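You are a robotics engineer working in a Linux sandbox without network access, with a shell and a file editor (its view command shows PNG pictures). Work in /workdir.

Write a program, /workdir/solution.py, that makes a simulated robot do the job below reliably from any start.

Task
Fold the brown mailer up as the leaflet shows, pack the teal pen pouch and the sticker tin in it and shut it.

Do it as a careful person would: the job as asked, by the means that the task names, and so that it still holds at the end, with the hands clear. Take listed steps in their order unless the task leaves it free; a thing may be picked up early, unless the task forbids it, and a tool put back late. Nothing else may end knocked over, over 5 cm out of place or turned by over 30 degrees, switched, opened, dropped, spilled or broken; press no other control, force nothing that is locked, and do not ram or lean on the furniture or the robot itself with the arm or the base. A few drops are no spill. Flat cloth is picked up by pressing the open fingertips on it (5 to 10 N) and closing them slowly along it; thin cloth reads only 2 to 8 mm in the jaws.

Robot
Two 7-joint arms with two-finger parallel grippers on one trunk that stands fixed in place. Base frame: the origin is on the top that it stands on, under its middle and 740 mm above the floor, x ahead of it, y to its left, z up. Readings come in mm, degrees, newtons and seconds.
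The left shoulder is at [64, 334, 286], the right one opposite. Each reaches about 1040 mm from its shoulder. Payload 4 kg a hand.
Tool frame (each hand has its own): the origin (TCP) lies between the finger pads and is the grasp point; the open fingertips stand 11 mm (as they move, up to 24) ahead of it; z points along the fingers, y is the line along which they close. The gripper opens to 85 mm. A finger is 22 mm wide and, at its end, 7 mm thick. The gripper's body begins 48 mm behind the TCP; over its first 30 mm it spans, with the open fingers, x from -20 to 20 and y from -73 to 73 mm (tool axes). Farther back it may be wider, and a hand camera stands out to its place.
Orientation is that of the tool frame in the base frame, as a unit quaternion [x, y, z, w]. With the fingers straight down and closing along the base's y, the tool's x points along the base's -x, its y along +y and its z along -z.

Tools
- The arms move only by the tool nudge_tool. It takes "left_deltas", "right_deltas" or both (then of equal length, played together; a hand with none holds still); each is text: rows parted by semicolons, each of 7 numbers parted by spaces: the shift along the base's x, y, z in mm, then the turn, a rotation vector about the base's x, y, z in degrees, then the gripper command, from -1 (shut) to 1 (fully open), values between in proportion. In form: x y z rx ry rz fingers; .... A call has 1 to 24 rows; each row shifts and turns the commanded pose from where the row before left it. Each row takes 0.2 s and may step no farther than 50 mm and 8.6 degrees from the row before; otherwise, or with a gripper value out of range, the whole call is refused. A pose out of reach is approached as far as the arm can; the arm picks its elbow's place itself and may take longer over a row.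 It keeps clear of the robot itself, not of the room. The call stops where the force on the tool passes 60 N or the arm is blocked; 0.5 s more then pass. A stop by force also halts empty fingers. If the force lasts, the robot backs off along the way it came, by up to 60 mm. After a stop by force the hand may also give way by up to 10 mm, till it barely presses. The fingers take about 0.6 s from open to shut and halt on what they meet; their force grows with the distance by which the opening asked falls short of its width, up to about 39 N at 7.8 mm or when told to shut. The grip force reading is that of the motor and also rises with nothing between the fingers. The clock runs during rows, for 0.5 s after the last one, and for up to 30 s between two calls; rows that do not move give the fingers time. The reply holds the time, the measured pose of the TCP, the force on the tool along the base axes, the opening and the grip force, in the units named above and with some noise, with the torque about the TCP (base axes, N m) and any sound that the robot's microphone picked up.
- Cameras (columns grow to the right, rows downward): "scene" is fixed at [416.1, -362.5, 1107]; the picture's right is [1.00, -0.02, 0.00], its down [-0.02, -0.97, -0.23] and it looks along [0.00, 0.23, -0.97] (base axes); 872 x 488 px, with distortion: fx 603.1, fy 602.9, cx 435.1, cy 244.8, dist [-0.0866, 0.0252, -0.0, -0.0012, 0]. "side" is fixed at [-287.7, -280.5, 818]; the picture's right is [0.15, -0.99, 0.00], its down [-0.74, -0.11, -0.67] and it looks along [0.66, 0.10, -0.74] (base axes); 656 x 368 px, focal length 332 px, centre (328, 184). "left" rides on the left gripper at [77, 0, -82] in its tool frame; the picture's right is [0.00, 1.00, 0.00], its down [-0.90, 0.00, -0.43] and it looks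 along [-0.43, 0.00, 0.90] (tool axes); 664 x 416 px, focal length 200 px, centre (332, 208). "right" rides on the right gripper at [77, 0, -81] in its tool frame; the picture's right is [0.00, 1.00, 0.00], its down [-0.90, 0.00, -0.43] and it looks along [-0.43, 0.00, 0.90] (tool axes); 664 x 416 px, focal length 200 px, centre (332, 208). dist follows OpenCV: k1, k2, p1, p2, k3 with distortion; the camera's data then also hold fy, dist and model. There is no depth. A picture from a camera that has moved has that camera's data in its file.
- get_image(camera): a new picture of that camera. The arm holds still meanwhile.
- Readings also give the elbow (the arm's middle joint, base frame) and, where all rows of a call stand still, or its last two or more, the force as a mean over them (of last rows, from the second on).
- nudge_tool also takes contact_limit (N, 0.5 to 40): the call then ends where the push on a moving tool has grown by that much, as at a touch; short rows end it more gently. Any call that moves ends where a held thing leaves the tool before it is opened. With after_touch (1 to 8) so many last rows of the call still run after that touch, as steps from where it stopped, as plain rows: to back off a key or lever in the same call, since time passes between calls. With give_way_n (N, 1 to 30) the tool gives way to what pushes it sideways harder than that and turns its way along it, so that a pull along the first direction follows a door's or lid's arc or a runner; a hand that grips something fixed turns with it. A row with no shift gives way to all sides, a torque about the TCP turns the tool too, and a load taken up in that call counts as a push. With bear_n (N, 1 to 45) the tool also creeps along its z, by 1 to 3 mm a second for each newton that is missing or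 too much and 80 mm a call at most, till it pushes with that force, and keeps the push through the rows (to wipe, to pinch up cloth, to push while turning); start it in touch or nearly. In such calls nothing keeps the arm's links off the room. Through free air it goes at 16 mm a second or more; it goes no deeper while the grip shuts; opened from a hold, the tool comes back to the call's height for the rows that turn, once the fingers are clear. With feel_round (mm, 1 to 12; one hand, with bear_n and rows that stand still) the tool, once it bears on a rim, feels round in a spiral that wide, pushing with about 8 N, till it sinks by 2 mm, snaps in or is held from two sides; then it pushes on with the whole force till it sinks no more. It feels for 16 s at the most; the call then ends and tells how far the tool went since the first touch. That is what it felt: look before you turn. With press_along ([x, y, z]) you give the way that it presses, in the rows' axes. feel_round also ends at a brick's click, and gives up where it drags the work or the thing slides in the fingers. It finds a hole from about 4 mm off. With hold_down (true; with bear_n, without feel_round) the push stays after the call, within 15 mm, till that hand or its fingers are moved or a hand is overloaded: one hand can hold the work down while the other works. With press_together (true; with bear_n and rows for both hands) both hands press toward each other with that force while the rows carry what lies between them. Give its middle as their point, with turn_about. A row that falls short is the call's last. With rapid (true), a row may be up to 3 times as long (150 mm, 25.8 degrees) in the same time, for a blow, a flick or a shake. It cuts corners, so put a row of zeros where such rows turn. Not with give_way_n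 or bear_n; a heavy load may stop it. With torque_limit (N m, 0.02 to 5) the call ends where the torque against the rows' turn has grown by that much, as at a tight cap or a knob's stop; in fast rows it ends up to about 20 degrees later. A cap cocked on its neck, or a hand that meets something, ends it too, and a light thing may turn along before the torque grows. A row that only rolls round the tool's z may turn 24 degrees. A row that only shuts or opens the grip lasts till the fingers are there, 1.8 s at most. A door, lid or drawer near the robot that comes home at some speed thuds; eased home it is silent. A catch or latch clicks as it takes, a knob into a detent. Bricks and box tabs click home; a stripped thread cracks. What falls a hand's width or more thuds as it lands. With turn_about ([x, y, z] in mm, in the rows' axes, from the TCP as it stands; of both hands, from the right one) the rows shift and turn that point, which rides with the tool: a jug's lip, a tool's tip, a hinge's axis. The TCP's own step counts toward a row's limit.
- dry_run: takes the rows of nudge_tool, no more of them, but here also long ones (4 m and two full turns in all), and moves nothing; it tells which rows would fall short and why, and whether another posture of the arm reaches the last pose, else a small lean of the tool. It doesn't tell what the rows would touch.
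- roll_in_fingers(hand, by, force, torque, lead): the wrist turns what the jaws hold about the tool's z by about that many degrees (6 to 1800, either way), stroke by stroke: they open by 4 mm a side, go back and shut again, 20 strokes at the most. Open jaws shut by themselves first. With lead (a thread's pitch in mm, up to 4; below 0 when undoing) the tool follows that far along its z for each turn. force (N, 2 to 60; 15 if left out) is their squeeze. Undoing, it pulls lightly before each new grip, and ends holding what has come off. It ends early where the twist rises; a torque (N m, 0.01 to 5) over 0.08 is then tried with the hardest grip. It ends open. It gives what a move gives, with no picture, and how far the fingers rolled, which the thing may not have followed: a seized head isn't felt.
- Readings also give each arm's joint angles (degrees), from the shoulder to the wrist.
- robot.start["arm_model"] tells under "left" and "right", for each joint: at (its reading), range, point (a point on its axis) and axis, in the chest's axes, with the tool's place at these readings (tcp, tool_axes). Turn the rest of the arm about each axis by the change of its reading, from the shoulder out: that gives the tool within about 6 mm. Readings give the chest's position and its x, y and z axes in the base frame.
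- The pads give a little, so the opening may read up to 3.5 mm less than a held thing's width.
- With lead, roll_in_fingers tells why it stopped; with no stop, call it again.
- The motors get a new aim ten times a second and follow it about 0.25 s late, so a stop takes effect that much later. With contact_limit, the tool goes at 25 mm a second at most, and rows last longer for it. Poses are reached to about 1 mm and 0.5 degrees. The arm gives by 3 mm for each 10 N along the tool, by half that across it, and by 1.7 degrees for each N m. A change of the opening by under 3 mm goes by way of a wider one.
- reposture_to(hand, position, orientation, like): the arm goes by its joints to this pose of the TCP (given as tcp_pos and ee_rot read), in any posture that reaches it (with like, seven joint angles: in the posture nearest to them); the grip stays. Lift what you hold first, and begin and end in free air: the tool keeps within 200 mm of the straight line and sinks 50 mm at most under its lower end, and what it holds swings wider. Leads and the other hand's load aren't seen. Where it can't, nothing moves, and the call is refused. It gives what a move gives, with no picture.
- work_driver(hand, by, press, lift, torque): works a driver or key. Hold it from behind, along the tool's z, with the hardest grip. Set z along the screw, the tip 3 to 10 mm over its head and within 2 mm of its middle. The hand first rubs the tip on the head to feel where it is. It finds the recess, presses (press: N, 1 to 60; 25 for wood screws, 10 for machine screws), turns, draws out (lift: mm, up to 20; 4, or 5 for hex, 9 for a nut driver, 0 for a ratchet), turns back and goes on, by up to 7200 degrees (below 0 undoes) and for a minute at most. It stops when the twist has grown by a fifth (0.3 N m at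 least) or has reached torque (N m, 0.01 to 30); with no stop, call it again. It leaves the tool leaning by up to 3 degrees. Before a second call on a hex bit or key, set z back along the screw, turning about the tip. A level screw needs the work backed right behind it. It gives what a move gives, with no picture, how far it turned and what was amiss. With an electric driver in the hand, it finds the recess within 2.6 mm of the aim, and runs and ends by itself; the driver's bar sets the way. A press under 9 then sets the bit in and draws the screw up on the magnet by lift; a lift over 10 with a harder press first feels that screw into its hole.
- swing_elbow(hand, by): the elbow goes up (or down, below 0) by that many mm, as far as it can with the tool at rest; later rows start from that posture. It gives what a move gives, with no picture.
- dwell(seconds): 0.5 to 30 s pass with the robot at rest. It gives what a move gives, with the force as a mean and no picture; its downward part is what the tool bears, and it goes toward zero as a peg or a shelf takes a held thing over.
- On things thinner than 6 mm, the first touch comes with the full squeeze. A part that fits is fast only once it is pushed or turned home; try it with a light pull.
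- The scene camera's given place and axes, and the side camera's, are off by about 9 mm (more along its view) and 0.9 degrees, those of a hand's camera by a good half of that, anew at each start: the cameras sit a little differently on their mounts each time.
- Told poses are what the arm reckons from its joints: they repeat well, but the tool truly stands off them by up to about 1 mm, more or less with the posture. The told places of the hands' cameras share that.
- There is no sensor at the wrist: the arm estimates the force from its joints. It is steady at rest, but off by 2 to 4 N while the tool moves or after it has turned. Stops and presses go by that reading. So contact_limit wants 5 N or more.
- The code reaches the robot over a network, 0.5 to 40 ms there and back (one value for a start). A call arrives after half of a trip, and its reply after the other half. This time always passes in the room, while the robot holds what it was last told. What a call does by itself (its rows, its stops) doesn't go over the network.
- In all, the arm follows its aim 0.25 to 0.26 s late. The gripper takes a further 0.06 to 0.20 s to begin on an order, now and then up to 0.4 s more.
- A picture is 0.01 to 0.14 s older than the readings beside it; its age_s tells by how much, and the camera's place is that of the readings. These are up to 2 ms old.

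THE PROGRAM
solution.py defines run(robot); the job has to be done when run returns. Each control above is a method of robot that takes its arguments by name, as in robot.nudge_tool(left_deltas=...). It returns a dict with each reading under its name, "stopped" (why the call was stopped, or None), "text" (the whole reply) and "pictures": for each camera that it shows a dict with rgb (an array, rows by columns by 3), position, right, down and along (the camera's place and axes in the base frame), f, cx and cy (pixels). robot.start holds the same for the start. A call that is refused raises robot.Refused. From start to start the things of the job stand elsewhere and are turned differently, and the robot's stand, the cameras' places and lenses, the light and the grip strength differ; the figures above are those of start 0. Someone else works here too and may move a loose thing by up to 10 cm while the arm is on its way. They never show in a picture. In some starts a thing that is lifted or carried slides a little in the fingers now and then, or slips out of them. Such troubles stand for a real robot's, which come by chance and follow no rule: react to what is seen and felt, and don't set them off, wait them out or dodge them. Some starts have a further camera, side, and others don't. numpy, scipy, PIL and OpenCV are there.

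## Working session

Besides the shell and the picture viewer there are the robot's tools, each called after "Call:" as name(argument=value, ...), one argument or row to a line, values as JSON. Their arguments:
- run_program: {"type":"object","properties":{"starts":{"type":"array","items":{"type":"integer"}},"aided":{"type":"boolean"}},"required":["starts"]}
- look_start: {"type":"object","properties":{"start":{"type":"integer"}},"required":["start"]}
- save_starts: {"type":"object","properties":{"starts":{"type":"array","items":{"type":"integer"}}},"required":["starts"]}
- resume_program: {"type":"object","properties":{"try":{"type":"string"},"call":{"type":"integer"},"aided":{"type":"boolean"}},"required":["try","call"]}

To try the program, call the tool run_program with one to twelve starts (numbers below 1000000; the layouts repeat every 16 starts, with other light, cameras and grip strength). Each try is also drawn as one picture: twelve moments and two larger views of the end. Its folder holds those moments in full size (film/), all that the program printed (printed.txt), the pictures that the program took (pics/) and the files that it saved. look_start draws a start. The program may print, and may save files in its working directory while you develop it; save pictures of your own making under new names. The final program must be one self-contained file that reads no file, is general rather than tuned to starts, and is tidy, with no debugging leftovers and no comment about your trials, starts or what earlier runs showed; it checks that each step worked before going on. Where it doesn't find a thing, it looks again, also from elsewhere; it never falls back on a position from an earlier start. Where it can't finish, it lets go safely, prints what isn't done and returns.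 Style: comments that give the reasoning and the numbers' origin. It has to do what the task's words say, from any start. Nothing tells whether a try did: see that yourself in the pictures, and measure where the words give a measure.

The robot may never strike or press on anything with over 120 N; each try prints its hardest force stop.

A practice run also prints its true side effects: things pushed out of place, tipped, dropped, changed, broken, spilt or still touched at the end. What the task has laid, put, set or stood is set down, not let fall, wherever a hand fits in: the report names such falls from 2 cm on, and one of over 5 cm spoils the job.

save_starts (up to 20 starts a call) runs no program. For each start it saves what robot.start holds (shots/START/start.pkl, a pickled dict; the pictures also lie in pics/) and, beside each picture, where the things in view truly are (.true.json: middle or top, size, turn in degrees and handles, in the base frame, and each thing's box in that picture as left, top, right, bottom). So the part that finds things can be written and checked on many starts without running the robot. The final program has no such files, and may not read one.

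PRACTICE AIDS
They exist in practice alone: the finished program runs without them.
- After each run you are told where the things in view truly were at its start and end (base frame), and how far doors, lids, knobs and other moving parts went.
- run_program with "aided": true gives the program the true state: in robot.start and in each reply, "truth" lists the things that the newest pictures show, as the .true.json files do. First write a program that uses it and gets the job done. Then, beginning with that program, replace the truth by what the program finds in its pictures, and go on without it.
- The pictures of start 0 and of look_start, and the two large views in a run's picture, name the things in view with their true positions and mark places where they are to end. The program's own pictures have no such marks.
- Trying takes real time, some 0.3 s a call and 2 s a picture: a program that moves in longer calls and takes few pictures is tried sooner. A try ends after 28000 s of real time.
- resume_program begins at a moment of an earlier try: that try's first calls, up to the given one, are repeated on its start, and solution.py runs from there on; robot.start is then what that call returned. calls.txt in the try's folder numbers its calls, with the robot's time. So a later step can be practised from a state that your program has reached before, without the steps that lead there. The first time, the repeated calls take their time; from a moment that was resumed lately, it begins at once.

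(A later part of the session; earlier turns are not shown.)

View /workdir/v/a.png

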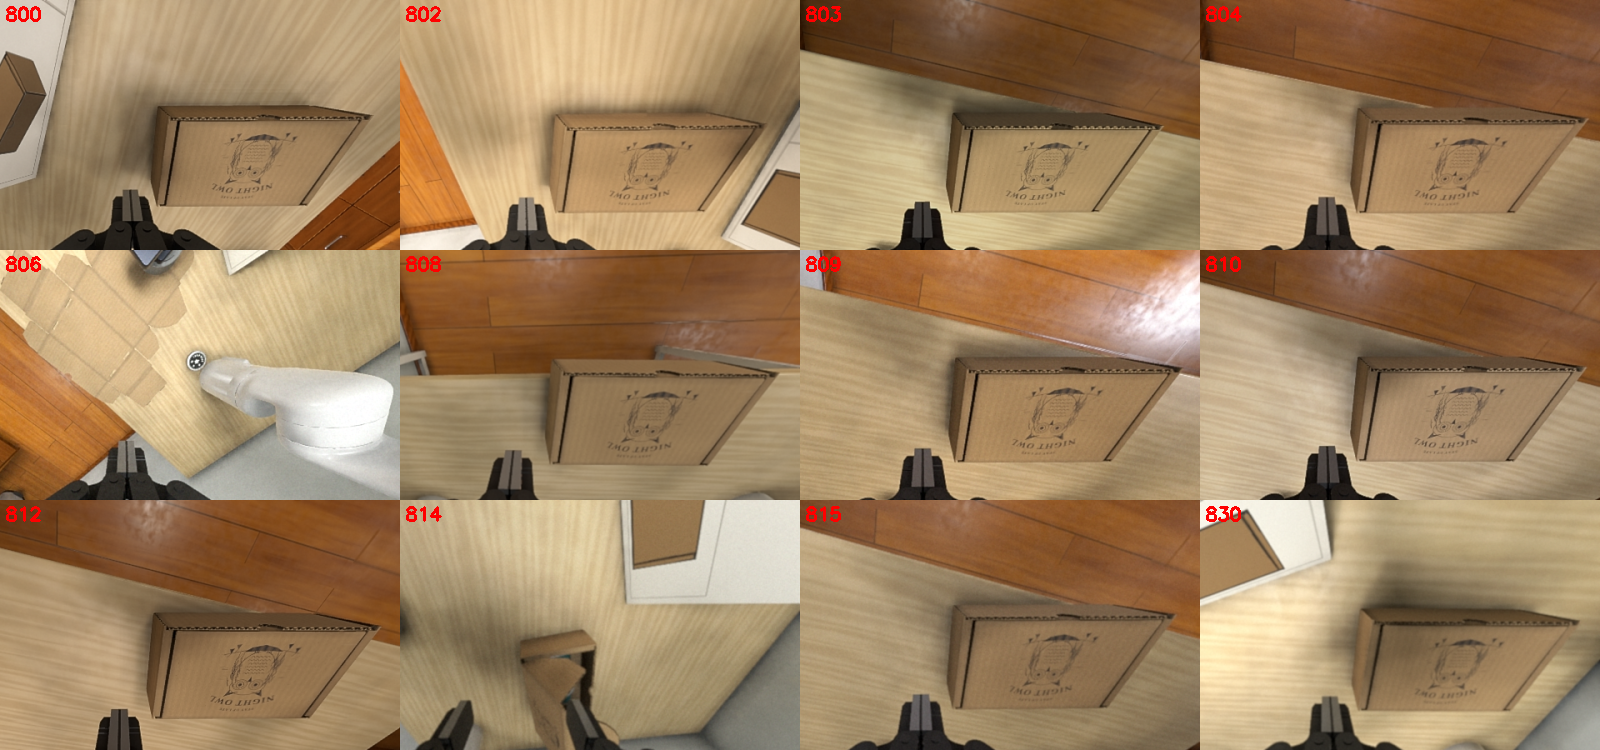

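```bash
cd /workdir && cat src/10_base.py src/20_blank.py src/30_arms.py
```

```text
"""Fold a roll-end mailer from its flat blank, pack a pouch and a tin, and shut it.

Card springs back, so every crease is overfolded until it stays near its final angle.
The work is cut into stages. Each is a list of hand moves written in the box's own frame;
a planner picks a place on the table where the stage suits the arms and the room, the box
is moved there, and the hand cameras measure the box's place and creases before and after.

Units are mm, degrees, newtons and seconds. Box frame: the origin is under the middle of
the floor panel, u runs along the box, v towards the lid, z up. The box is worked with its
lid towards the robot, so side +1 (+u) belongs to the left arm and side -1 to the right.
"""
import re
from collections import namedtuple
from contextlib import suppress
from functools import partial
from itertools import accumulate

import cv2
import numpy as np
from scipy import ndimage
from scipy.spatial.transform import Rotation

# ---------------------------------------------------------------------------- geometry

X, Y, Z = np.eye(3)
SIDES = (1, -1)
ARM = {1: "left", -1: "right"}


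class Trouble(Exception):
    """A step did not work; the caller may try it again or give up."""


def vec(*values):
    return np.array(values, float)


def sin(degrees):
    return np.sin(np.radians(degrees))


def cos(degrees):
    return np.cos(np.radians(degrees))


def atan2(y, x):
    return np.degrees(np.arctan2(y, x))


def wrap(degrees):
    return (degrees + 180) % 360 - 180


def norm(v):
    return np.sqrt(np.einsum("...i,...i", v, v))


def unit(v):
    return v / np.maximum(norm(v), 1e-9)[..., None]


def rot(axis, degrees):
    return Rotation.from_rotvec(unit(axis) * degrees, degrees=True).as_matrix()


def span(first, last, step):
    """Evenly spaced values after `first` up to `last`, at most `step` apart."""
    return np.linspace(first, last, max(1, int(np.ceil(abs(last - first) / step))) + 1)[1:]


def squeeze(margin, wanted):
    """The cost of a small margin: nothing at `wanted` or more, 1 when none is left."""
    return np.maximum(1 - margin / wanted, 0) ** 3


def grid(*axes):
    """Every combination of the axes' values, one per row."""
    return np.stack(np.meshgrid(*axes, indexing="ij"), -1).reshape(-1, len(axes)).astype(float)


def placed(points, place):
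    """Points (n, 3) of a thing that stands at place = (x, y, yaw), or at each of many places."""
    x, y, yaw = np.moveaxis(np.asarray(place, float), -1, 0)[..., None]
    u, v, z = np.asarray(points, float).T
    c, s = cos(yaw), sin(yaw)
    return np.stack(np.broadcast_arrays(x + c * u - s * v, y + s * u + c * v, z), -1)


def local(points, place):
    """The inverse of `placed`, for one place."""
    return (points - vec(place[0], place[1], 0)) @ rot(Z, place[2])


def tool_axes(z, x):
    """Tool orientation with the fingers along z and the camera on the side of x."""
    z = unit(z)
    x = unit(x - z * (x @ z))
    return np.c_[x, np.cross(z, x), z]


def tip_length(opening):
    """Fingertips ahead of the TCP: they swing on 57 mm links, from 24 shut to 11 open."""
    return np.sqrt(57.15 ** 2 - (opening / 2 - 5.5) ** 2) - 32.9


class Pose(namedtuple("Pose", "p R w")):
    """A hand's TCP, orientation and opening."""

    def jaws(self, opening):
        return self._replace(w=opening)

    def raised(self, height):
        return self._replace(p=self.p + height * Z)

    def drawn(self, distance):
        """Drawn back along the fingers."""
        return self._replace(p=self.p - distance * self.R[:, 2])

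    def at(self, place):
        """From the frame of a thing at `place` to the base frame."""
        return Pose(placed([self.p], place)[0], rot(Z, place[2]) @ self.R, self.w)

    def seen_from(self, place):
        return Pose(local(self.p, place), rot(Z, -place[2]) @ self.R, self.w)


def tip(u, v, z, cam=-90, lean=0, tilt=0, w=0, point=(0, 0)):
    """The pose that puts the middle of the fingertips, or `point` beside it (tool x, y), at
    u, v, z. The camera is on the side `cam`; the wrist leans towards -v and tilts towards +u."""
    R = rot(X, lean) @ rot(Y, tilt) @ tool_axes(-Z, vec(cos(cam), sin(cam), 0))
    return Pose(vec(u, v, z) - R @ vec(*point, tip_length(w)), R, w)


# ---------------------------------------------------------------------------- the mailer

# The die cut, measured on the flat blank. Creases lie in the middle of the 3 mm card.
HALF_CARD = 1.5
WALL_V, EAR_U, SIDE_U, WING_U = 56.6, 95, 98.3, 87  # creases, from the middle of the floor
WALL, LID = 62.9, 108.8  # height of a wall, depth of the lid
RIM_V = WALL_V + WALL
EAR_END, SIDE_END = 146, 230

Panel = namedtuple("Panel", "parent outward crease outline")


def die_cut():
    """The panels by name, parents first. Outlines run along the cut edges and the creases."""
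    def both_halves(half):
        return [(-u, v) for u, v in half[::-1]] + half

    notch = [(10 * sin(a), -RIM_V + 10 * cos(a)) for a in (15, 50, 90)]
    ear = [(EAR_U, 59.5), (EAR_END, 59.5), (EAR_END, 102), (120, 115.5), (EAR_U, 117.5)]
    wing = [(WING_U, 122), (104, 127), (120, 138), (133, 154), (141, 172), (141, 207),
            (WING_U, 225)]
    inner = [(168.1, 54), (SIDE_END, 51), (SIDE_END, 38), (232, 37), (232, 22), (SIDE_END, 21)]
    tuck_v = RIM_V + LID
    panels = {
        # The floor's angle is to the table: the lid's weight can tip it up about its back edge.
        "floor": Panel(None, -Y, -WALL_V, both_halves([(SIDE_U, -WALL_V), (SIDE_U, WALL_V)])),
        "front": Panel("floor", -Y, WALL_V,
                       both_halves(notch + [(EAR_U, -RIM_V), (EAR_U, -WALL_V)])),
        "back": Panel("floor", Y, WALL_V, both_halves([(EAR_U, WALL_V), (EAR_U, RIM_V)])),
        "lid": Panel("back", Y, RIM_V, both_halves([(WING_U, RIM_V), (WING_U, tuck_v)])),
        "tuck": Panel("lid", Y, tuck_v,
                      both_halves([(83, tuck_v), (83, 266), (80, 276), (73, 283), (63, 286)])),
    }
    for s in SIDES:
        for name, parent, crease, outline in (
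                ("front ear", "front", EAR_U, [(u, -v) for u, v in ear]),
                ("back ear", "back", EAR_U, ear),
                ("wing", "lid", WING_U, wing),
                ("outer", "floor", SIDE_U, [(SIDE_U, -58), (161.3, -58), (161.3, 58), (SIDE_U, 58)]),
                ("top", ("outer", s), 161.3, [(161.3, -58), (168.1, -58), (168.1, 58), (161.3, 58)]),
                ("inner", ("top", s), 168.1, inner + [(u, -v) for u, v in inner[::-1]])):
            panels[name, s] = Panel(parent, s * X, crease, [(s * u, v) for u, v in outline])
    return panels


PANELS = die_cut()
NAMES = list(PANELS)
FLAT = dict.fromkeys(NAMES, 0.0)


def side_creases(side):
    """The creases that a side fixes once it is rolled over the ears and locked in the floor."""
    return [(name, side) for name in ("outer", "top", "inner", "front ear", "back ear")]


def label_map():
    """Each square mm of the flat blank, at [v + 300, u + 300], holds its panel's number."""
    labels = np.full((600, 600), -1, np.int32)
    for number, panel in enumerate(PANELS.values()):
        cv2.fillPoly(labels, [np.int32(np.round(panel.outline)) + 300], number)
    return labels


LABELS = label_map()


def panel_at(points):
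    column, row = np.moveaxis(np.clip(points[..., :2] + 300.5, 0, 599).astype(int), -1, 0)
    return LABELS[row, column]


def edge_samples(pitch=7):
    """Points along all panel outlines: panel number, place and outward direction."""
    samples = []
    for number, panel in enumerate(PANELS.values()):
        corners = np.c_[panel.outline, np.full(len(panel.outline), HALF_CARD)]
        sense = np.sign(cv2.contourArea(np.float32(panel.outline), True))
        for a, b in zip(corners, np.roll(corners, -1, 0)):
            count = int(round(norm(b - a) / pitch))
            samples += [(number, a + (b - a) * (k + 0.5) / count, sense * unit(np.cross(b - a, Z)))
                        for k in range(count)]
    return map(np.array, zip(*samples))


EDGE_PANEL, EDGE_POINT, EDGE_OUT = edge_samples()
EDGE_NEXT = panel_at(EDGE_POINT + 3 * EDGE_OUT)  # the panel across a crease or slit, else -1


def panel_frames(folds):
    """Rotations and shifts that take the panels from the flat blank to the folded box."""
    frames = {None: (np.eye(3), np.zeros(3))}
    for name, panel in PANELS.items():
        R, t = frames[panel.parent]
        turn = rot(np.cross(panel.outward, Z), folds[name])
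        pivot = panel.crease * panel.outward + HALF_CARD * Z
        frames[name] = R @ turn, t + R @ (pivot - turn @ pivot)
    return [np.array([frames[name][k] for name in NAMES]) for k in (0, 1)]


def box_edges(folds):
    """The edge samples of the folded box, in the box frame."""
    R, t = panel_frames(folds)
    return np.einsum("nij,nj->ni", R[EDGE_PANEL], EDGE_POINT) + t[EDGE_PANEL]


# ---------------------------------------------------------------------------- the arms

# Lengths between shoulder, elbow, wrist and TCP, from the robot's arm model.
UPPER_ARM, FOREARM, HAND = 421, 314, 310
SHOULDER = {side: vec(60, side * 330, 286) for side in SIDES}
PAD = 11  # half the width of a finger


def hand_balls(opening):
    """Balls (x, y, z, radius; tool frame) that cover a hand. The last one is the wrist."""
    end = tip_length(opening)
    finger = [(opening / 2 + 4, end - 10, 12), (opening / 2 + 6, end - 30, 14),
              (0.4 * opening + 18, end - 55, 20), (opening / 8 + 40, -60, 23)]
    camera_and_mounts = [(80, 0, -100, 29), (-40, 0, -104, 24), (50, 0, -170, 42)]
    body = [(0, 0, -82, 39), (0, 0, -130, 42), (0, 0, -190, 46), (0, 0, -250, 46),
            (0, 0, -HAND, 52)]
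    fingers = [(0, side * y, z, radius) for side in SIDES for y, z, radius in finger]
    return np.array(fingers + camera_and_mounts + body, float)


def hand_shape(pose):
    """Centres and radii of the balls of a hand at `pose`."""
    balls = hand_balls(pose.w)
    return pose.p + balls[:, :3] @ pose.R.T, balls[:, 3]


def upright_elbow(side, wrist):
    """The elbow when it is in the vertical plane through shoulder and wrist."""
    reach = np.clip(norm(wrist - SHOULDER[side]), 150, UPPER_ARM + FOREARM - 1)[..., None]
    along = unit(wrist - SHOULDER[side])
    up = unit(Z - along * along[..., 2:])
    ahead = (UPPER_ARM ** 2 - FOREARM ** 2 + reach ** 2) / (2 * reach)
    return SHOULDER[side] + ahead * along + np.sqrt(UPPER_ARM ** 2 - ahead ** 2) * up


class Links:
    """One arm's model. For each step of the tool the robot turns the joints as little as it
    can. That lets the elbow drift sideways by 150 mm and more, in a way that can be foretold."""

    def __init__(self, start, side):
        model = start["arm_model"][ARM[side]]
        self.zero, self.range, self.axes = (np.array(model[key]) for key in ("at", "range", "axis"))
        self.points = np.vstack([model["point"], model["tcp"]]) + start["chest position"]
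        self.tool = np.transpose(model["tool_axes"])

    def posed(self, angles):
        """The joints' points and the TCP, the joints' axes, and the tool's orientation."""
        points, axes, R = self.points.copy(), self.axes.copy(), self.tool
        for k, angle in enumerate(angles - self.zero):
            turn = rot(axes[k], angle)
            points[k:] = points[k] + (points[k:] - points[k]) @ turn.T
            axes[k:], R = axes[k:] @ turn.T, turn @ R
        return points, axes, R

    def elbow(self, angles):
        return self.posed(angles)[0][3]

    def follow(self, angles, pose):
        """The joint angles near `angles` that put the tool at `pose`."""
        for _ in range(2):
            points, axes, R = self.posed(angles)
            slopes = np.c_[np.cross(axes, points[-1] - points[:-1]), HAND * axes].T
            miss = np.r_[pose.p - points[-1], HAND * Rotation.from_matrix(pose.R @ R.T).as_rotvec()]
            angles = angles + np.degrees(np.linalg.lstsq(slopes, miss, rcond=0.02)[0])
        return angles

    def swings(self, angles, pose, sense):
        """Postures for the same pose, with the upper arm rolled ever farther in one sense. They
        are so close together that the tool strays by only about 1 mm between them."""
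        low = np.minimum(self.range[:, 0] + 5, angles - 2)
        high = np.maximum(self.range[:, 1] - 5, angles + 2)
        postures = []
        while len(postures) < 40 and ((low < angles) & (angles < high)).all():
            postures.append(angles)
            angles = self.follow(angles + 7 * sense * np.eye(7)[2], pose)
        return postures[::3]


class Arms:
    """Turns paths of poses into rows for nudge_tool and keeps track of the commanded poses."""

    def __init__(self, robot):
        self.robot = robot
        self.reply = robot.start
        self.aim = {side: self.pose(side) for side in SIDES}
        self.links = {side: Links(robot.start, side) for side in SIDES}
        self.wall_gap = lambda points: np.full(len(points), np.inf)  # until the room has been seen
        self.clicks = 0

    def read(self, side, name):
        return np.array(self.reply[f"{ARM[side]}_{name}"], float)

    def pose(self, side):
        R = Rotation.from_quat(self.read(side, "ee_rot")).as_matrix()
        return Pose(self.read(side, "tcp_pos"), R, float(np.clip(self.read(side, "width"), 0, 85)))

    def holds(self, side):
        """Whether the fingers are shut on something thicker than card."""
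        return self.aim[side].w == 0 and self.read(side, "width") > 25

    def balls(self, side):
        """Balls (x, y, z, radius) that cover an arm as it stands, with what it holds."""
        pose, elbow = self.pose(side), self.read(side, "elbow")
        centres, radii = hand_shape(pose)
        balls = [np.c_[centres, radii], ball_chain(centres[-1], elbow, 50),
                 ball_chain(elbow, SHOULDER[side], 58), np.r_[SHOULDER[side], 72]]
        if self.holds(side):
            balls.append(ball_chain(*(pose.p + pose.R @ vec(x, 0, 20) for x in (-45, 45)), 30))
        return np.vstack(balls)

    def note(self, reply):
        self.reply = reply
        self.clicks += str(reply.get("heard", "")).count("click")

    def sync(self, *sides):
        for side in sides:
            self.aim[side] = self.pose(side).jaws(self.aim[side].w)

    def wait(self, seconds):
        self.note(self.robot.dwell(seconds=seconds))

    def rows(self, paths, step, turn):
        """Cut equally long paths into rows, so that the hands pass their waypoints together."""
        rows, here = [], {side: self.aim[side] for side in paths}
        for poses in zip(*paths.values()):
            goal = dict(zip(paths, poses))
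            shift = {s: goal[s].p - here[s].p for s in goal}
            twist = {s: Rotation.from_matrix(goal[s].R @ here[s].R.T).as_rotvec(degrees=True)
                     for s in goal}
            count = max(1, *(max(norm(shift[s]) / step, norm(twist[s]) / turn) for s in goal))
            rows += [{s: Pose(here[s].p + part * shift[s],
                              rot(twist[s], part * norm(twist[s])) @ here[s].R, goal[s].w)
                      for s in goal} for part in span(0, 1, 1.001 / count)]
            here = goal
        return rows

    def send(self, rows, **options):
        """One call of nudge_tool. Returns why it ended early, if it did."""
        for side in rows[0]:
            lines = []
            for pose in (row[side] for row in rows):
                twist = Rotation.from_matrix(pose.R @ self.aim[side].R.T).as_rotvec(degrees=True)
                numbers = *(pose.p - self.aim[side].p), *twist, np.clip(pose.w / 42.5 - 1, -1, 1)
                lines.append(" ".join(f"{number:.4f}" for number in numbers))
                self.aim[side] = pose
            options[f"{ARM[side]}_deltas"] = "; ".join(lines)
        self.note(self.robot.nudge_tool(**options))
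        why = self.reply["stopped"] or "".join(
            f"{key}: {value}" for key, value in self.reply.items() if "out of reach" in key)
        if why:
            self.sync(*SIDES)  # after a stop the robot aims both hands at where they are
        return why

    def move(self, paths, step=40, turn=8):
        """Follow {side: [Pose, ...]} at `step` mm and `turn` degrees a row at most."""
        rows, stops = self.rows(paths, step, turn), 0
        while rows:
            others = {side: self.aim[side] for side in SIDES if side not in rows[0]}
            count = self.mind_elbows(rows[:24])
            why = self.send(rows[:count])
            if not why:
                rows = rows[count:]
                continue
            last = int((re.findall(r"row (\d+)", why) or [count])[0]) - 1
            miss = max(norm(self.aim[side].p - pose.p) for side, pose in rows[last].items())
            stops += 1
            # Two stops are harmless: a row that falls just short, and "the held thing left",
            # which card also sets off when it springs from a finger that only pushed it.
            if "out of reach" in why and miss < 15 and stops < 8:
                rows[last] = {side: self.aim[side] if f"{ARM[side]} hand" in why else pose
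                              for side, pose in rows[last].items()}
            elif "held thing left" not in why or stops >= 8:
                raise Trouble(why)
            # The other hand gets its aim back, so that it keeps pressing.
            rest = [{**others, **row} for row in rows[last:]]
            rows = self.rows({side: [row[side] for row in rest] for side in SIDES}, 49, 8.5)

    def touch_down(self, side, lowest=26):
        """Lower a hand until it meets something. With a thing on the table the TCP is 28 up."""
        pose = self.aim[side]
        self.send(self.rows({side: [pose.raised(lowest - pose.p[2])]}, 30, 8), contact_limit=8)

    def foresee(self, side, path, angles=None):
        """At each pose of a path, the elbow's gap to the walls and the roll of the upper arm."""
        links, angles = self.links[side], self.read(side, "joint angles") if angles is None else angles
        postures = np.array(list(accumulate(path, links.follow, initial=angles))[1:])
        return self.wall_gap(np.array(list(map(links.elbow, postures)))), abs(postures[:, 2])

    def mind_elbows(self, rows):
        """Swing an elbow if these rows would take it within 105 of a wall (it touches at 80) or
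        roll its upper arm towards 90 degrees, where small steps can fling the elbow about.
        Returns how many of the rows may go before that has to be done again."""
        for side in rows[0]:
            path = [row[side] for row in rows]
            gaps, rolls = self.foresee(side, path)
            if gaps.min() < 105 or rolls.max() > 70:
                self.place_elbow(side, path)
                gaps, _ = self.foresee(side, path)
                rows = rows[:max(2, np.argmax(np.r_[gaps, 0] < 105))]
        return len(rows)

    def place_elbow(self, side, path=()):
        """With the tool at rest, swing the elbow as near to upright (no roll) as the walls allow,
        here and along the path to come."""
        def cost(angles):
            gaps, rolls = self.foresee(side, [pose, *path], angles)
            return (rolls.max() / 55) ** 2 + 15 * squeeze(gaps.min() - 80, 60)

        links, pose, now = self.links[side], self.aim[side], self.read(side, "joint angles")
        ways = [links.swings(now, pose, sense) for sense in SIDES]
        way = min((way[:end] for way in ways for end in range(1, len(way) + 1)),
                  key=lambda postures: cost(postures[-1]))
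        if cost(way[-1]) < cost(now) - 0.4:
            with suppress(self.robot.Refused):
                for angles in way[1:]:
                    self.reposture(side, pose, angles)

    def reposture(self, side, pose, angles):
        self.note(self.robot.reposture_to(
            hand=ARM[side], position=pose.p.tolist(), like=list(map(float, angles)),
            orientation=Rotation.from_matrix(pose.R).as_quat().tolist()))

    def twisted(self, side):
        """An upper arm that passes upright may roll half a turn and leave joints near their ends."""
        return abs(self.read(side, "joint angles")[[2, 4]]).max() > 100

    def untwist(self, side, pose):
        """Go by the joints to a pose in free air, with the elbow up and the rolls in mid range."""
        heading = atan2(*(pose.p - SHOULDER[side])[1::-1])
        self.reposture(side, pose, (heading * self.links[side].axes[0, 2], 10, 0, 80, 0, 90, 0))
        self.sync(side)

    def unfold(self, poses):
        """From any start, rise above the leaflet and go to {side: pose} in a good posture."""
        def high(side):
            out = (self.aim[side].p - SHOULDER[side])[:2]
            x, y = SHOULDER[side][:2] + out * min(1, 520 / norm(out))
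            return Pose(vec(x, y, 380), self.aim[side].R, poses[side].w)

        self.move({side: [high(side)] for side in SIDES})
        for side in sorted(SIDES, key=lambda s: s * self.aim[s].p[1]):  # the inner hand first
            self.untwist(side, poses[side])
```

```bash
cd /workdir && cat src/40_vision.py src/45_track.py
```

```text
# ---------------------------------------------------------------------------- seeing

CAMERAS = ("scene", "left", "right")


def ball_chain(start, end, radius):
    """Balls (x, y, z, radius) that cover a rod."""
    count = int(norm(end - start) / radius) + 2
    return np.c_[np.linspace(start, end, count), np.full(count, radius)]


# The robot's own fixed parts: the arms' columns, the trunk's foot, bracket, pole and head.
TRUNK = np.vstack([ball_chain(SHOULDER[s] * (1, 1, 0), SHOULDER[s], 50) for s in SIDES]
                  + [ball_chain(vec(0, 0, 30), vec(0, 0, 110), 50),
                     ball_chain(vec(20, 0, 130), vec(-80, 0, 130), 42),
                     ball_chain(vec(-10, 0, 130), vec(-165, 0, 760), 24), [(-140, 0, 870, 70)]])


class View:
    """One picture with its camera, and which of its pixels are not hidden by the robot.

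    Card and table top differ little in brightness, but card is redder. `red` is a mix of the
    log colour ratios in which the wood's grain cancels; it is 0 for the table, about 1 for
    flat card, up to 4 for card in shade and more for the floor. `warm` is 1 for the table and
    near 0 for anything grey."""

    def __init__(self, camera, picture, robot_balls, table_colour=None):
        self.camera = camera
        self.told = np.array(picture["position"], float)
        self.axes = np.array([picture[k] for k in ("right", "down", "along")], float)
        self.focal = vec(picture["f"], picture.get("fy", picture["f"]))
        self.centre = vec(picture["cx"], picture["cy"])
        self.dist = np.array(picture.get("dist", np.zeros(5)), float)
        self.error = np.zeros(6)  # how the camera sits off its told pose: shift, then turn

        logs = np.log(cv2.GaussianBlur(np.float32(picture["rgb"]), (0, 0), 0.7) + 4)
        red_green, green_blue = logs[..., 0] - logs[..., 1], logs[..., 1] - logs[..., 2]
        red = 32 * red_green - 13 * green_blue
        self.light = logs[..., 1]
        self.free = self.not_behind(robot_balls)
        overexposed = logs[..., 0] > np.log(254)
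        if table_colour is None:
            table_colour = self.commonest_colour(np.dstack([red, green_blue, self.light]),
                                                 self.free * ~overexposed)
        self.table_colour = table_colour
        self.warm = 1 + (green_blue - table_colour[1]) / 0.24
        self.red = red - table_colour[0]
        self.red[overexposed & (self.warm > 0.6) & (self.red < 0.35)] = 0.35  # card or table
        self.light = self.light - table_colour[2]

    def commonest_colour(self, colours, usable):
        """The table's colour under this camera's cast. Wood and card are the commonest yellowish
        sight around the robot's feet, and of all that looks like them most is wood."""
        def alike(a, b):
            return (abs(a - b) < (2.5, 0.08, 0.6)).all(-1)

        pixels = self.project(grid(np.arange(-200, 500, 25), np.arange(-500, 501, 25), [0]))
        column, row = pixels[self.sample(usable, pixels) > 0.99].astype(int).T
        near = colours[row, column] if len(row) else colours[usable > 0.99][::300]
        yellowish = np.exp(-((near[:, 1] - 0.29) / 0.13) ** 2)
        rough = near[np.argmax(alike(near, near[:, None]).sum(1) * yellowish)]
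        return np.percentile(colours[alike(colours, rough) & (usable > 0)], 40, axis=0)

    def not_behind(self, balls):
        height, width = self.light.shape
        pixels = grid(np.arange(1.5, height, 4), np.arange(1.5, width, 4))[:, ::-1]
        flat = cv2.undistortPoints(((pixels - self.centre) / self.focal)[:, None], np.eye(3),
                                   self.dist)[:, 0]
        rays = unit(np.c_[flat, np.ones(len(flat))]) @ self.axes
        to_ball, radius = balls[:, :3] - self.told, balls[:, 3] + 3
        tangent = norm(to_ball) ** 2 - radius ** 2
        hit = rays @ to_ball[tangent > 0].T > np.sqrt(tangent[tangent > 0])
        return cv2.resize(np.float32(~hit.any(1)).reshape(-1, len(np.arange(1.5, width, 4))),
                          (width, height))

    def leave_out_walls(self, place, folds):
        """Count the pixels behind the box's standing panels as hidden too."""
        for panel, R, t in zip(PANELS.values(), *panel_frames(folds)):
            if abs(R[2, 2]) < 0.8:
                corners = placed(panel.outline @ R.T[:2] + t, place)
                cv2.fillPoly(self.free, [np.int32(self.project(corners))], 0)

    @property
    def position(self):
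        return self.told + self.error[:3] @ self.axes

    def project(self, points):
        """Pixels of points in the base frame; far outside the picture if behind the camera."""
        seen = (points - self.position) @ (self.axes.T @ rot(self.error[3:], norm(self.error[3:])))
        flat = np.clip(seen[..., :2] / np.maximum(seen[..., 2:], 1e-3), -3, 3)
        if self.dist.any():
            k1, k2, p1, p2, k3 = self.dist
            r2 = np.minimum(norm(flat)[..., None] ** 2, 2.5)
            skew = vec(p2, p1)
            flat = flat * (1 + r2 * (k1 + r2 * (k2 + r2 * k3)) + 2 * (flat @ skew)[..., None])
            flat += r2 * skew
        return flat * self.focal + self.centre

    @staticmethod
    def sample(image, pixels):
        return ndimage.map_coordinates(image, np.moveaxis(pixels[..., ::-1], -1, 0), order=1)

    def wood(self):
        """Table top or flat card."""
        return (abs(self.warm - 1.1) < 0.65) & (abs(self.red - 0.3) < 1.7)

    def card(self):
        return self.wood() * np.clip(self.red + 0.1, 0, 1)

    def floor(self):
        return (self.warm > 1.9) | (self.red > 3)

    def paper(self):
        return (self.warm < 0.6) * np.clip((self.light + 0.8) / 0.7, 0, 1)

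    def teal(self):
        return self.red < -8

    def tin(self):
        """Grey like the tin's bare metal, and better still black like its label."""
        return (self.warm < 0.6) * ~self.teal() * np.clip(0.4 - self.light, 0.8, 1)


def lone(looks):
    """Things are small patches of their colour; the robot, the leaflet and the walls are large."""
    patches, _ = ndimage.label(looks > 0)
    return looks * np.where(np.bincount(patches.ravel())[patches] < 4000, 1, 0.4)


def evidence_map(views, evidence, xs, ys, z):
    """The mean of evidence(view), over the views that see them, for a level grid of points."""
    points = grid(xs, ys, [z])
    total, seen = 0, 0.3
    for view in views:
        pixels = view.project(points)
        free = view.sample(view.free, pixels)
        total = total + free * view.sample(np.float32(evidence(view)), pixels)
        seen = seen + free
    return np.float32(total / seen).reshape(len(xs), len(ys))


def locate(views, is_thing, inside, outside, middle, reach, cell, yaws, allowed=None):
    """The place (x, y, yaw) within `reach` of `middle` where the points `inside` look most like
    a thing and the points `outside` least, and how well they do (1 at best, 0 by chance)."""
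    points = np.vstack([inside, outside])
    weights = np.r_[np.full(len(inside), 0.5 / len(inside)),
                    np.full(len(outside), -0.5 / len(outside))]
    half = int(norm(points[:, :2]).max() / cell) + 2
    xs, ys = (m + np.arange(-reach - half * cell, reach + half * cell, cell) for m in middle[:2])
    maps = {z: evidence_map(views, lambda view: 2.0 * is_thing(view) - 1, xs, ys, z)
            for z in np.unique(points[:, 2])}
    spots = grid(xs, ys, [0]).reshape(len(xs), len(ys), 3)
    mask = (norm(spots[..., :2] - middle[:2]) < reach) & (allowed(spots) if allowed else True)
    best = -2, None
    for yaw in yaws:
        cells = np.round(placed(points, (0, 0, yaw))[:, :2] / cell).astype(int) + half
        score = 0
        for z, level in maps.items():
            kernel = np.zeros((2 * half + 1, 2 * half + 1), np.float32)
            np.add.at(kernel, tuple(cells[points[:, 2] == z].T), weights[points[:, 2] == z])
            score = score + cv2.filter2D(level, -1, kernel, borderType=cv2.BORDER_CONSTANT)
        score = np.where(mask, cv2.GaussianBlur(score, (0, 0), 1), -1)
        i, j = np.unravel_index(score.argmax(), score.shape)
        if score[i, j] > best[0]:
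            best = score[i, j], vec(xs[i], ys[j], yaw)
    return best[::-1]


def find_blank(views, middle=(350, 0), reach=700, yaws=range(-180, 180, 3)):
    """Roughly where the flat blank lies: card inside its outline, none in a band around it."""
    points = grid(np.arange(-270, 271, 6), np.arange(-150, 296, 6), [HALF_CARD])
    column, row = (points[:, :2].astype(int) + 300).T
    gap = ndimage.distance_transform_edt(LABELS < 0)[row, column]
    return locate(views, View.card, points[gap == 0], points[(gap > 4) & (gap < 30)],
                  middle, reach, 5, yaws)


# The leaflet's stand: half its size, where its face meets the table, and how far back the
# face goes for each mm of height.
LEAFLET_HALF, LEAFLET_FRONT, LEAFLET_SLOPE = vec(210, 97, 133), -90, 0.51


def find_leaflet(views, on_table):
    """Where the leaflet stands: white along the border of its face and not just beyond."""
    def face(across, heights):
        across, height = grid(across, heights).T
        return np.c_[across, LEAFLET_FRONT + LEAFLET_SLOPE * height, np.maximum(height, 10)]

    across, heights = np.arange(-195, 196, 15), (10, 70, 130, 190, 255)
    inside = np.vstack([face(across, (10, 255)), face((-198, -185, 185, 198), heights)])
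    outside = np.vstack([face(across, (-40, 285)), face((-240, -225, 225, 240), heights)])
    return locate(views, View.paper, inside, outside, (200, 0), 900, 8, np.arange(-180, 180, 4),
                  lambda points: on_table(points) > 110)


def find_table(views):
    """The table's four edges as (outward direction, distance from the origin, is it a wall).
    The top is the rectangle that holds the most wood and the least else. An edge counts as a
    wall unless the floor shows right behind it."""
    steps = np.arange(-1300, 1300, 8)
    points = grid(steps, steps)
    wood = evidence_map(views, lambda v: 1.5 * v.wood() - 0.5 - 4 * v.floor(),
                        steps, steps, 0).ravel()
    floor = evidence_map(views, lambda v: v.floor() - 0.4, steps, steps, 0).ravel()
    wood /= 1 + (norm(points) / 800) ** 4  # far off, doors and shelves pass for wood
    points, wood, floor = points[wood != 0], wood[wood != 0], floor[wood != 0]

    def rectangle(angle):
        outward = np.array([(cos(angle + 90 * k), sin(angle + 90 * k)) for k in range(4)])
        distance, limit, wall = outward @ points.T, np.full(4, 300.0), [True] * 4
        for k in (0, 2, 1, 3) * 2:
            lane = (distance[k - 1] < limit[k - 1]) & (distance[k - 3] < limit[k - 3])
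            lane &= distance[k] >= 0
            limit[k] = np.bincount(distance[k, lane].astype(int), wood[lane], 1).cumsum().argmax() + 4
            wall[k] = floor[lane & (abs(distance[k] - limit[k] - 90) < 70)].sum() <= 0
        return wood[(distance.T < limit).all(1)].sum(), list(zip(outward, limit, wall))

    rough = max(range(-45, 45, 5), key=lambda angle: rectangle(angle)[0])
    return max(map(rectangle, range(rough - 3, rough + 4)), key=lambda found: found[0])[1]


class Thing(namedtuple("Thing", "name width length corner height looks symmetry leans")):
    """A flat thing with rounded corners. In its own frame x runs across it and y along it."""

    def outline(self, grow, z):
        """Points around it, `grow` outside its rim."""
        core = vec(self.width, self.length, 0) / 2 - self.corner * vec(1, 1, 0)
        angles = np.arange(5, 360, 10)
        outward = np.c_[cos(angles), sin(angles), 0 * angles]
        radius = self.corner + grow
        flanks = grid((-core[0] - radius, core[0] + radius), np.arange(-core[1], core[1], 6), [0])
        return np.vstack([np.sign(outward) * core + radius * outward, flanks]) + z * Z

    def balls(self):
        """Balls (x, y, z, radius) that cover it."""
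        end = (self.length - self.width) / 2 * Y
        return ball_chain(self.height / 2 * Z - end, self.height / 2 * Z + end, self.width / 2)

    def find(self, views, allowed, middle=(300, 0), reach=900, ground=0):
        """Its place and score (see `locate`), if it lies at the height `ground`."""
        def looks(view):
            return lone(self.looks(view)) if reach > 200 else self.looks(view)

        top = ground + self.height - 2
        inside = np.vstack([self.outline(grow, top) for grow in (-2, -5, -8, -11)])
        outside = np.vstack([self.outline(grow, top) for grow in (3, 6, 10, 14)])
        place, _ = locate(views, looks, inside, outside, middle, reach, 4,
                          range(0, self.symmetry, 10), allowed)
        return locate(views, looks, inside, outside, place, 15, 1, place[2] + np.arange(-7, 8),
                      allowed)

    def on_edge(self):
        """The thing as it looks when it stands on its narrow side."""
        return self._replace(width=self.height, corner=self.height / 2, height=0.7 * self.width,
                             symmetry=180)

    def turned_like(self, place, other):
        """The same place, counted with the yaw that is nearest to the other's."""
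        return place - Z * self.symmetry * round((place[2] - other[2]) / self.symmetry)


POUCH = Thing("pen pouch", 52, 135, 18, 22, View.teal, 180, (-12, 0, 12))
TIN = Thing("sticker tin", 50, 50, 25, 17, View.tin, 10, (0, 12, 25))


# ---------------------------------------------------------------------------- measuring the box

EDGE_IS_CREASE = EDGE_NEXT == np.array(
    [NAMES.index(panel.parent) if panel.parent else -2 for panel in PANELS.values()])[EDGE_PANEL]
EDGE_IS_CUT = ~EDGE_IS_CREASE & np.array(
    [beyond < 0 or PANELS[NAMES[beyond]].parent != NAMES[own]
     for own, beyond in zip(EDGE_PANEL, EDGE_NEXT)])


def carried_by(name):
    """The numbers of a panel and of all that hang on it."""
    children = [child for child in NAMES if PANELS[child].parent == name]
    return sum(map(carried_by, children), [NAMES.index(name)])


class Outline:
    """The edges of the box that a view should show: where, and which way is out of the card."""

    def __init__(self, view, place, folds, panels=None):
        R, t = panel_frames(folds)
        bent = np.array([abs(folds[name]) > 25 for name in NAMES])[EDGE_PANEL]
        buried = [NAMES.index(ear) for s in SIDES if folds["inner", s] > 80
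                  for ear in side_creases(s)[3:]]
        wanted = (EDGE_IS_CUT | EDGE_IS_CREASE & bent) & ~np.isin(EDGE_PANEL, buried)
        index = np.flatnonzero(wanted if panels is None else wanted & np.isin(EDGE_PANEL, panels))
        own, points = EDGE_PANEL[index], box_edges(folds)[index]
        camera = local(view.position, place)
        outward, face = np.einsum("nij,nj->ni", R[own], EDGE_OUT[index]), R[own, :, 2]
        across = unit(np.cross(np.cross(face, outward), points - camera))
        across *= np.sign((across * outward).sum(1))[:, None]
        # Of the two corners of a cut edge, the outer one in the picture bounds the card.
        corner = HALF_CARD * face * np.sign((face * across).sum(1))[:, None]
        points = points + corner

        # Follow each line of sight in each panel's flat frame to see whether the panel is in it.
        start = np.einsum("pji,pj->pi", R, camera - t)[:, None]
        sight = (points + across - camera) @ R
        part = (HALF_CARD - start[..., 2]) / (sight[..., 2] + 1e-9)
        numbers = np.arange(len(NAMES))[:, None]
        hidden = (panel_at(start + part[..., None] * sight) == numbers) & (numbers != own)
        hidden &= (part > 0) & (part < 1 - 4 / norm(sight))

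        pixels = view.project(placed(points, place))
        shown = ~hidden.any(0) & (view.sample(view.free, pixels) > 0.99)
        self.view, self.index, self.corner = view, index[shown], corner[shown]
        self.pixels = pixels[shown]
        self.normal = unit(view.project(placed(points + across, place)) - pixels)[shown]
        along = view.project(placed(points + np.cross(face, outward), place)) - pixels
        self.along = unit(along[shown])
        self.normal = unit(self.normal - self.along * (self.normal * self.along).sum(1)[:, None])
        # Creases are rounded, and edges seen end on fill few pixels: both count for less.
        self.weight = np.where(EDGE_IS_CUT[self.index], 1, 0.5) * np.minimum(norm(along[shown]) * 2, 1)

    def offsets(self, edges, place):
        """How many pixels outward the edges move if the box or the camera is changed."""
        pixels = self.view.project(placed(edges[self.index] + self.corner, place))
        return ((pixels - self.pixels) * self.normal).sum(1)

    def match(self, sigma):
        """For each edge, the offset of the nearest step in the picture that has card on its
        inner side, and how well (0 to 1) that step agrees within about `sigma` pixels."""
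        view = self.view
        steps = np.arange(-np.ceil(2.5 * sigma) - 4, np.ceil(2.5 * sigma) + 5)
        pixels = (self.pixels[:, None, None] + steps[:, None, None] * self.normal[:, None, None]
                  + vec(-3, -1.5, 0, 1.5, 3)[:, None] * self.along[:, None, None])
        red, light, free = (view.sample(c, pixels).mean(2) for c in (view.red, view.light, view.free))
        red_step, light_step = (3.4 * ndimage.gaussian_filter1d(c, 0.8, order=1, mode="nearest")
                                for c in (red, light))
        # Colour is noisy in the dark; the wood's grain stays under a step of 0.2 in brightness.
        strength = np.hypot(red_step * np.exp(np.minimum(light, 0)), light_step / 0.3)
        before, peak, after = strength[:, 2:-4], strength[:, 3:-3], strength[:, 4:-2]
        tallest = ndimage.maximum_filter1d(strength, 5)[:, 3:-3]
        where = steps[3:-3] + np.clip((after - before) / (4 * peak - 2 * (before + after) + 1e-6), -1, 1)
        vote = (peak >= tallest) * np.clip(2.5 * peak - 0.75, 0, 1) * (free[:, :-6] * free[:, 6:] > 0.9)
        vote *= np.clip(2 * np.maximum(red[:, 1:-5], red[:, 2:-4]), 0, 1)
        vote *= np.exp(-0.5 * (where / sigma) ** 2)
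        best = np.arange(len(vote)), vote.argmax(1)
        return where[best], vote[best]


def agreement(views, place, folds, panels=None, sigma=1.5):
    """How many of the expected edges the pictures bear out, and how many are expected."""
    outlines = [Outline(view, place, folds, panels) for view in views]
    return (sum(outline.match(sigma)[1] @ outline.weight for outline in outlines),
            sum(outline.weight.sum() for outline in outlines))


class Mounts:
    """How each camera sits off its told pose (see View.error), and how surely that is known.
    The first spreads are those of the robot's description; the flat blank is the test chart."""

    def __init__(self):
        self.errors = np.zeros(6 * len(CAMERAS))
        self.certainty = np.diag(np.kron((2, 1, 1), (3, 3, 6, 0.3, 0.3, 0.3)) ** -2.0)

    def aim_scene(self, views, place):
        """From a metre away, the scene camera's error shifts the blank too far for `fit_box` to
        find its edges. So the camera is first turned until it shows the blank at `place`."""
        own = [view for view in views if view.camera == "scene"]
        shown, score = find_blank(own, place, 80, place[2:])
        if score > 0.25:
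            sights = [unit(vec(x, y, 0) - own[0].told) for x, y, _ in (shown, place)]
            self.errors[3:6] = np.degrees(own[0].axes @ np.cross(*sights))

    def apply(self, views):
        for view in views:
            view.error = self.errors.reshape(-1, 6)[CAMERAS.index(view.camera)]


def fit_box(views, place, folds, free=(), mounts=None, sigmas=(4, 3, 2, 1.4, 1, 1)):
    """Least squares on the edges for the box's place and the creases `free`; `mounts`, if
    given, are improved along with them. The edges are sought ever more narrowly."""
    first = 3 + len(free)
    prior = state = np.r_[place, [folds[name] for name in free], mounts.errors if mounts else []]
    certainty = np.diag(np.r_[20, 20, np.full(len(state) - 2, 6.0)] ** -2)
    if mounts:
        certainty[first:, first:] = mounts.certainty

    def unpack(values):
        if mounts:
            mounts.errors = values[first:]
            mounts.apply(views)
        return values[:3], {**folds, **dict(zip(free, values[3:first]))}

    for sigma in sigmas:
        outlines = [Outline(view, *unpack(state)) for view in views]
        miss, vote = map(np.concatenate, zip(*(outline.match(sigma) for outline in outlines)))
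        weight = vote * np.concatenate([outline.weight for outline in outlines])
        slopes = []
        for nudge in 0.1 * np.eye(len(state)):
            nudged_place, nudged_folds = unpack(state + nudge)
            edges = box_edges(nudged_folds)
            slopes.append(np.concatenate([o.offsets(edges, nudged_place) for o in outlines]))
        slopes = np.array(slopes) / 0.1
        total = slopes * weight @ slopes.T + certainty
        state = state + np.linalg.solve(total, slopes * weight @ miss + certainty @ (prior - state))
    if mounts:
        mounts.certainty = np.linalg.inv(np.linalg.inv(total)[first:, first:])
    return unpack(state)


def scan_crease(views, place, folds, name, angles):
    """The one of `angles` at which the pictures best bear out a panel's edges."""
    def support(angle):
        found, expected = agreement(views, place, {**folds, name: angle}, carried_by(name), 2.5)
        return found - 0.35 * expected - 0.02 * abs(angle - folds[name])

    return float(max(angles, key=support))


def likely_places(views, place, folds, reach, turn, count):
    """A few places within `reach` and `turn` of `place` where the box's edges fall on steps of
    the right direction in the pictures."""
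    shifts = np.arange(-reach, reach + 1, 4)
    axes = place[0] + shifts, place[1] + shifts, place[2] + np.arange(-turn, turn + 1, 2)
    places = grid(*axes)
    score = np.zeros(len(places))
    for view in views:
        outline = Outline(view, place, folds)
        slopes = [np.array(np.gradient(cv2.GaussianBlur(c, (0, 0), 1.2))) * 4.2 * scale for c, scale
                  in ((view.red, np.exp(np.minimum(view.light, 0))), (view.light, 1 / 0.3))]
        direction = np.round(atan2(*outline.normal.T[::-1]) / 30) % 6
        points = box_edges(folds)[outline.index] + outline.corner
        for k in range(6):
            strength = np.hypot(*(sin(30 * k) * down + cos(30 * k) * right for down, right in slopes))
            steps = np.float32(np.clip(2.5 * strength - 1, 0, 1) * np.clip(4 * view.red, 0, 1))
            steps = cv2.GaussianBlur(steps, (0, 0), 1.5) - 0.7 * cv2.GaussianBlur(steps, (0, 0), 10)
            steps *= view.free
            for point, weight in zip(points[direction == k][::2], outline.weight[direction == k][::2]):
                score += weight * view.sample(steps, view.project(placed([point], places)[:, 0]))
    peaks = ndimage.maximum_filter(score.reshape(list(map(len, axes))), 5).ravel() == score
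    return places[peaks][np.argsort(-score[peaks])[:count]]


def crease_limits(locked):
    """The least and greatest angle of each crease. A locked side leaves the walls little play."""
    limits = dict.fromkeys(NAMES, (-26, 122))
    for side in locked:
        limits.update(dict.fromkeys(side_creases(side), (90, 90)), front=(84, 90), back=(84, 90))
    return limits


def track_box(views, place, guesses, limits, unsure, reach, mounts):
    """The box's place and creases, and the share of its edges that the pictures bear out (0.5 to
    0.8 if right, under 0.4 by chance). The creases are near those of one of the `guesses`, except
    that `unsure` ones may be anywhere within their `limits`. If the box is not at `place` it is
    sought within `reach`. Each clear sight of it also improves the `mounts`."""
    def fitted(start, folds, sigmas=(7, 5, 3.5, 2.5, 1.7, 1.2, 1), improve=None):
        free = [name for name in NAMES
                if (name in unsure or abs(folds[name]) > 4) and np.ptp(limits[name])]
        end, folds = fit_box(views, start, folds, free, improve, sigmas)
        folds = {name: float(np.clip(folds[name], *limits[name])) for name in NAMES}
        found, expected = agreement(views, end, folds)
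        return end, folds, found / (expected + 20)

    states = [fitted(place, folds) for folds in guesses]
    if max(share for _, _, share in states) < 0.53:
        states += [fitted(start, folds) for folds in guesses
                   for start in likely_places(views, place, folds, reach, 32, 4)]
    place, folds, share = max(states, key=lambda state: state[2])
    for name in unsure:
        least, most = limits[name]
        folds[name] = scan_crease(views, place, folds, name, span(least - 2, most, 2))
    return fitted(place, folds, (4, 2.5, 1.7, 1.2, 1), mounts if share > 0.45 else None)
```

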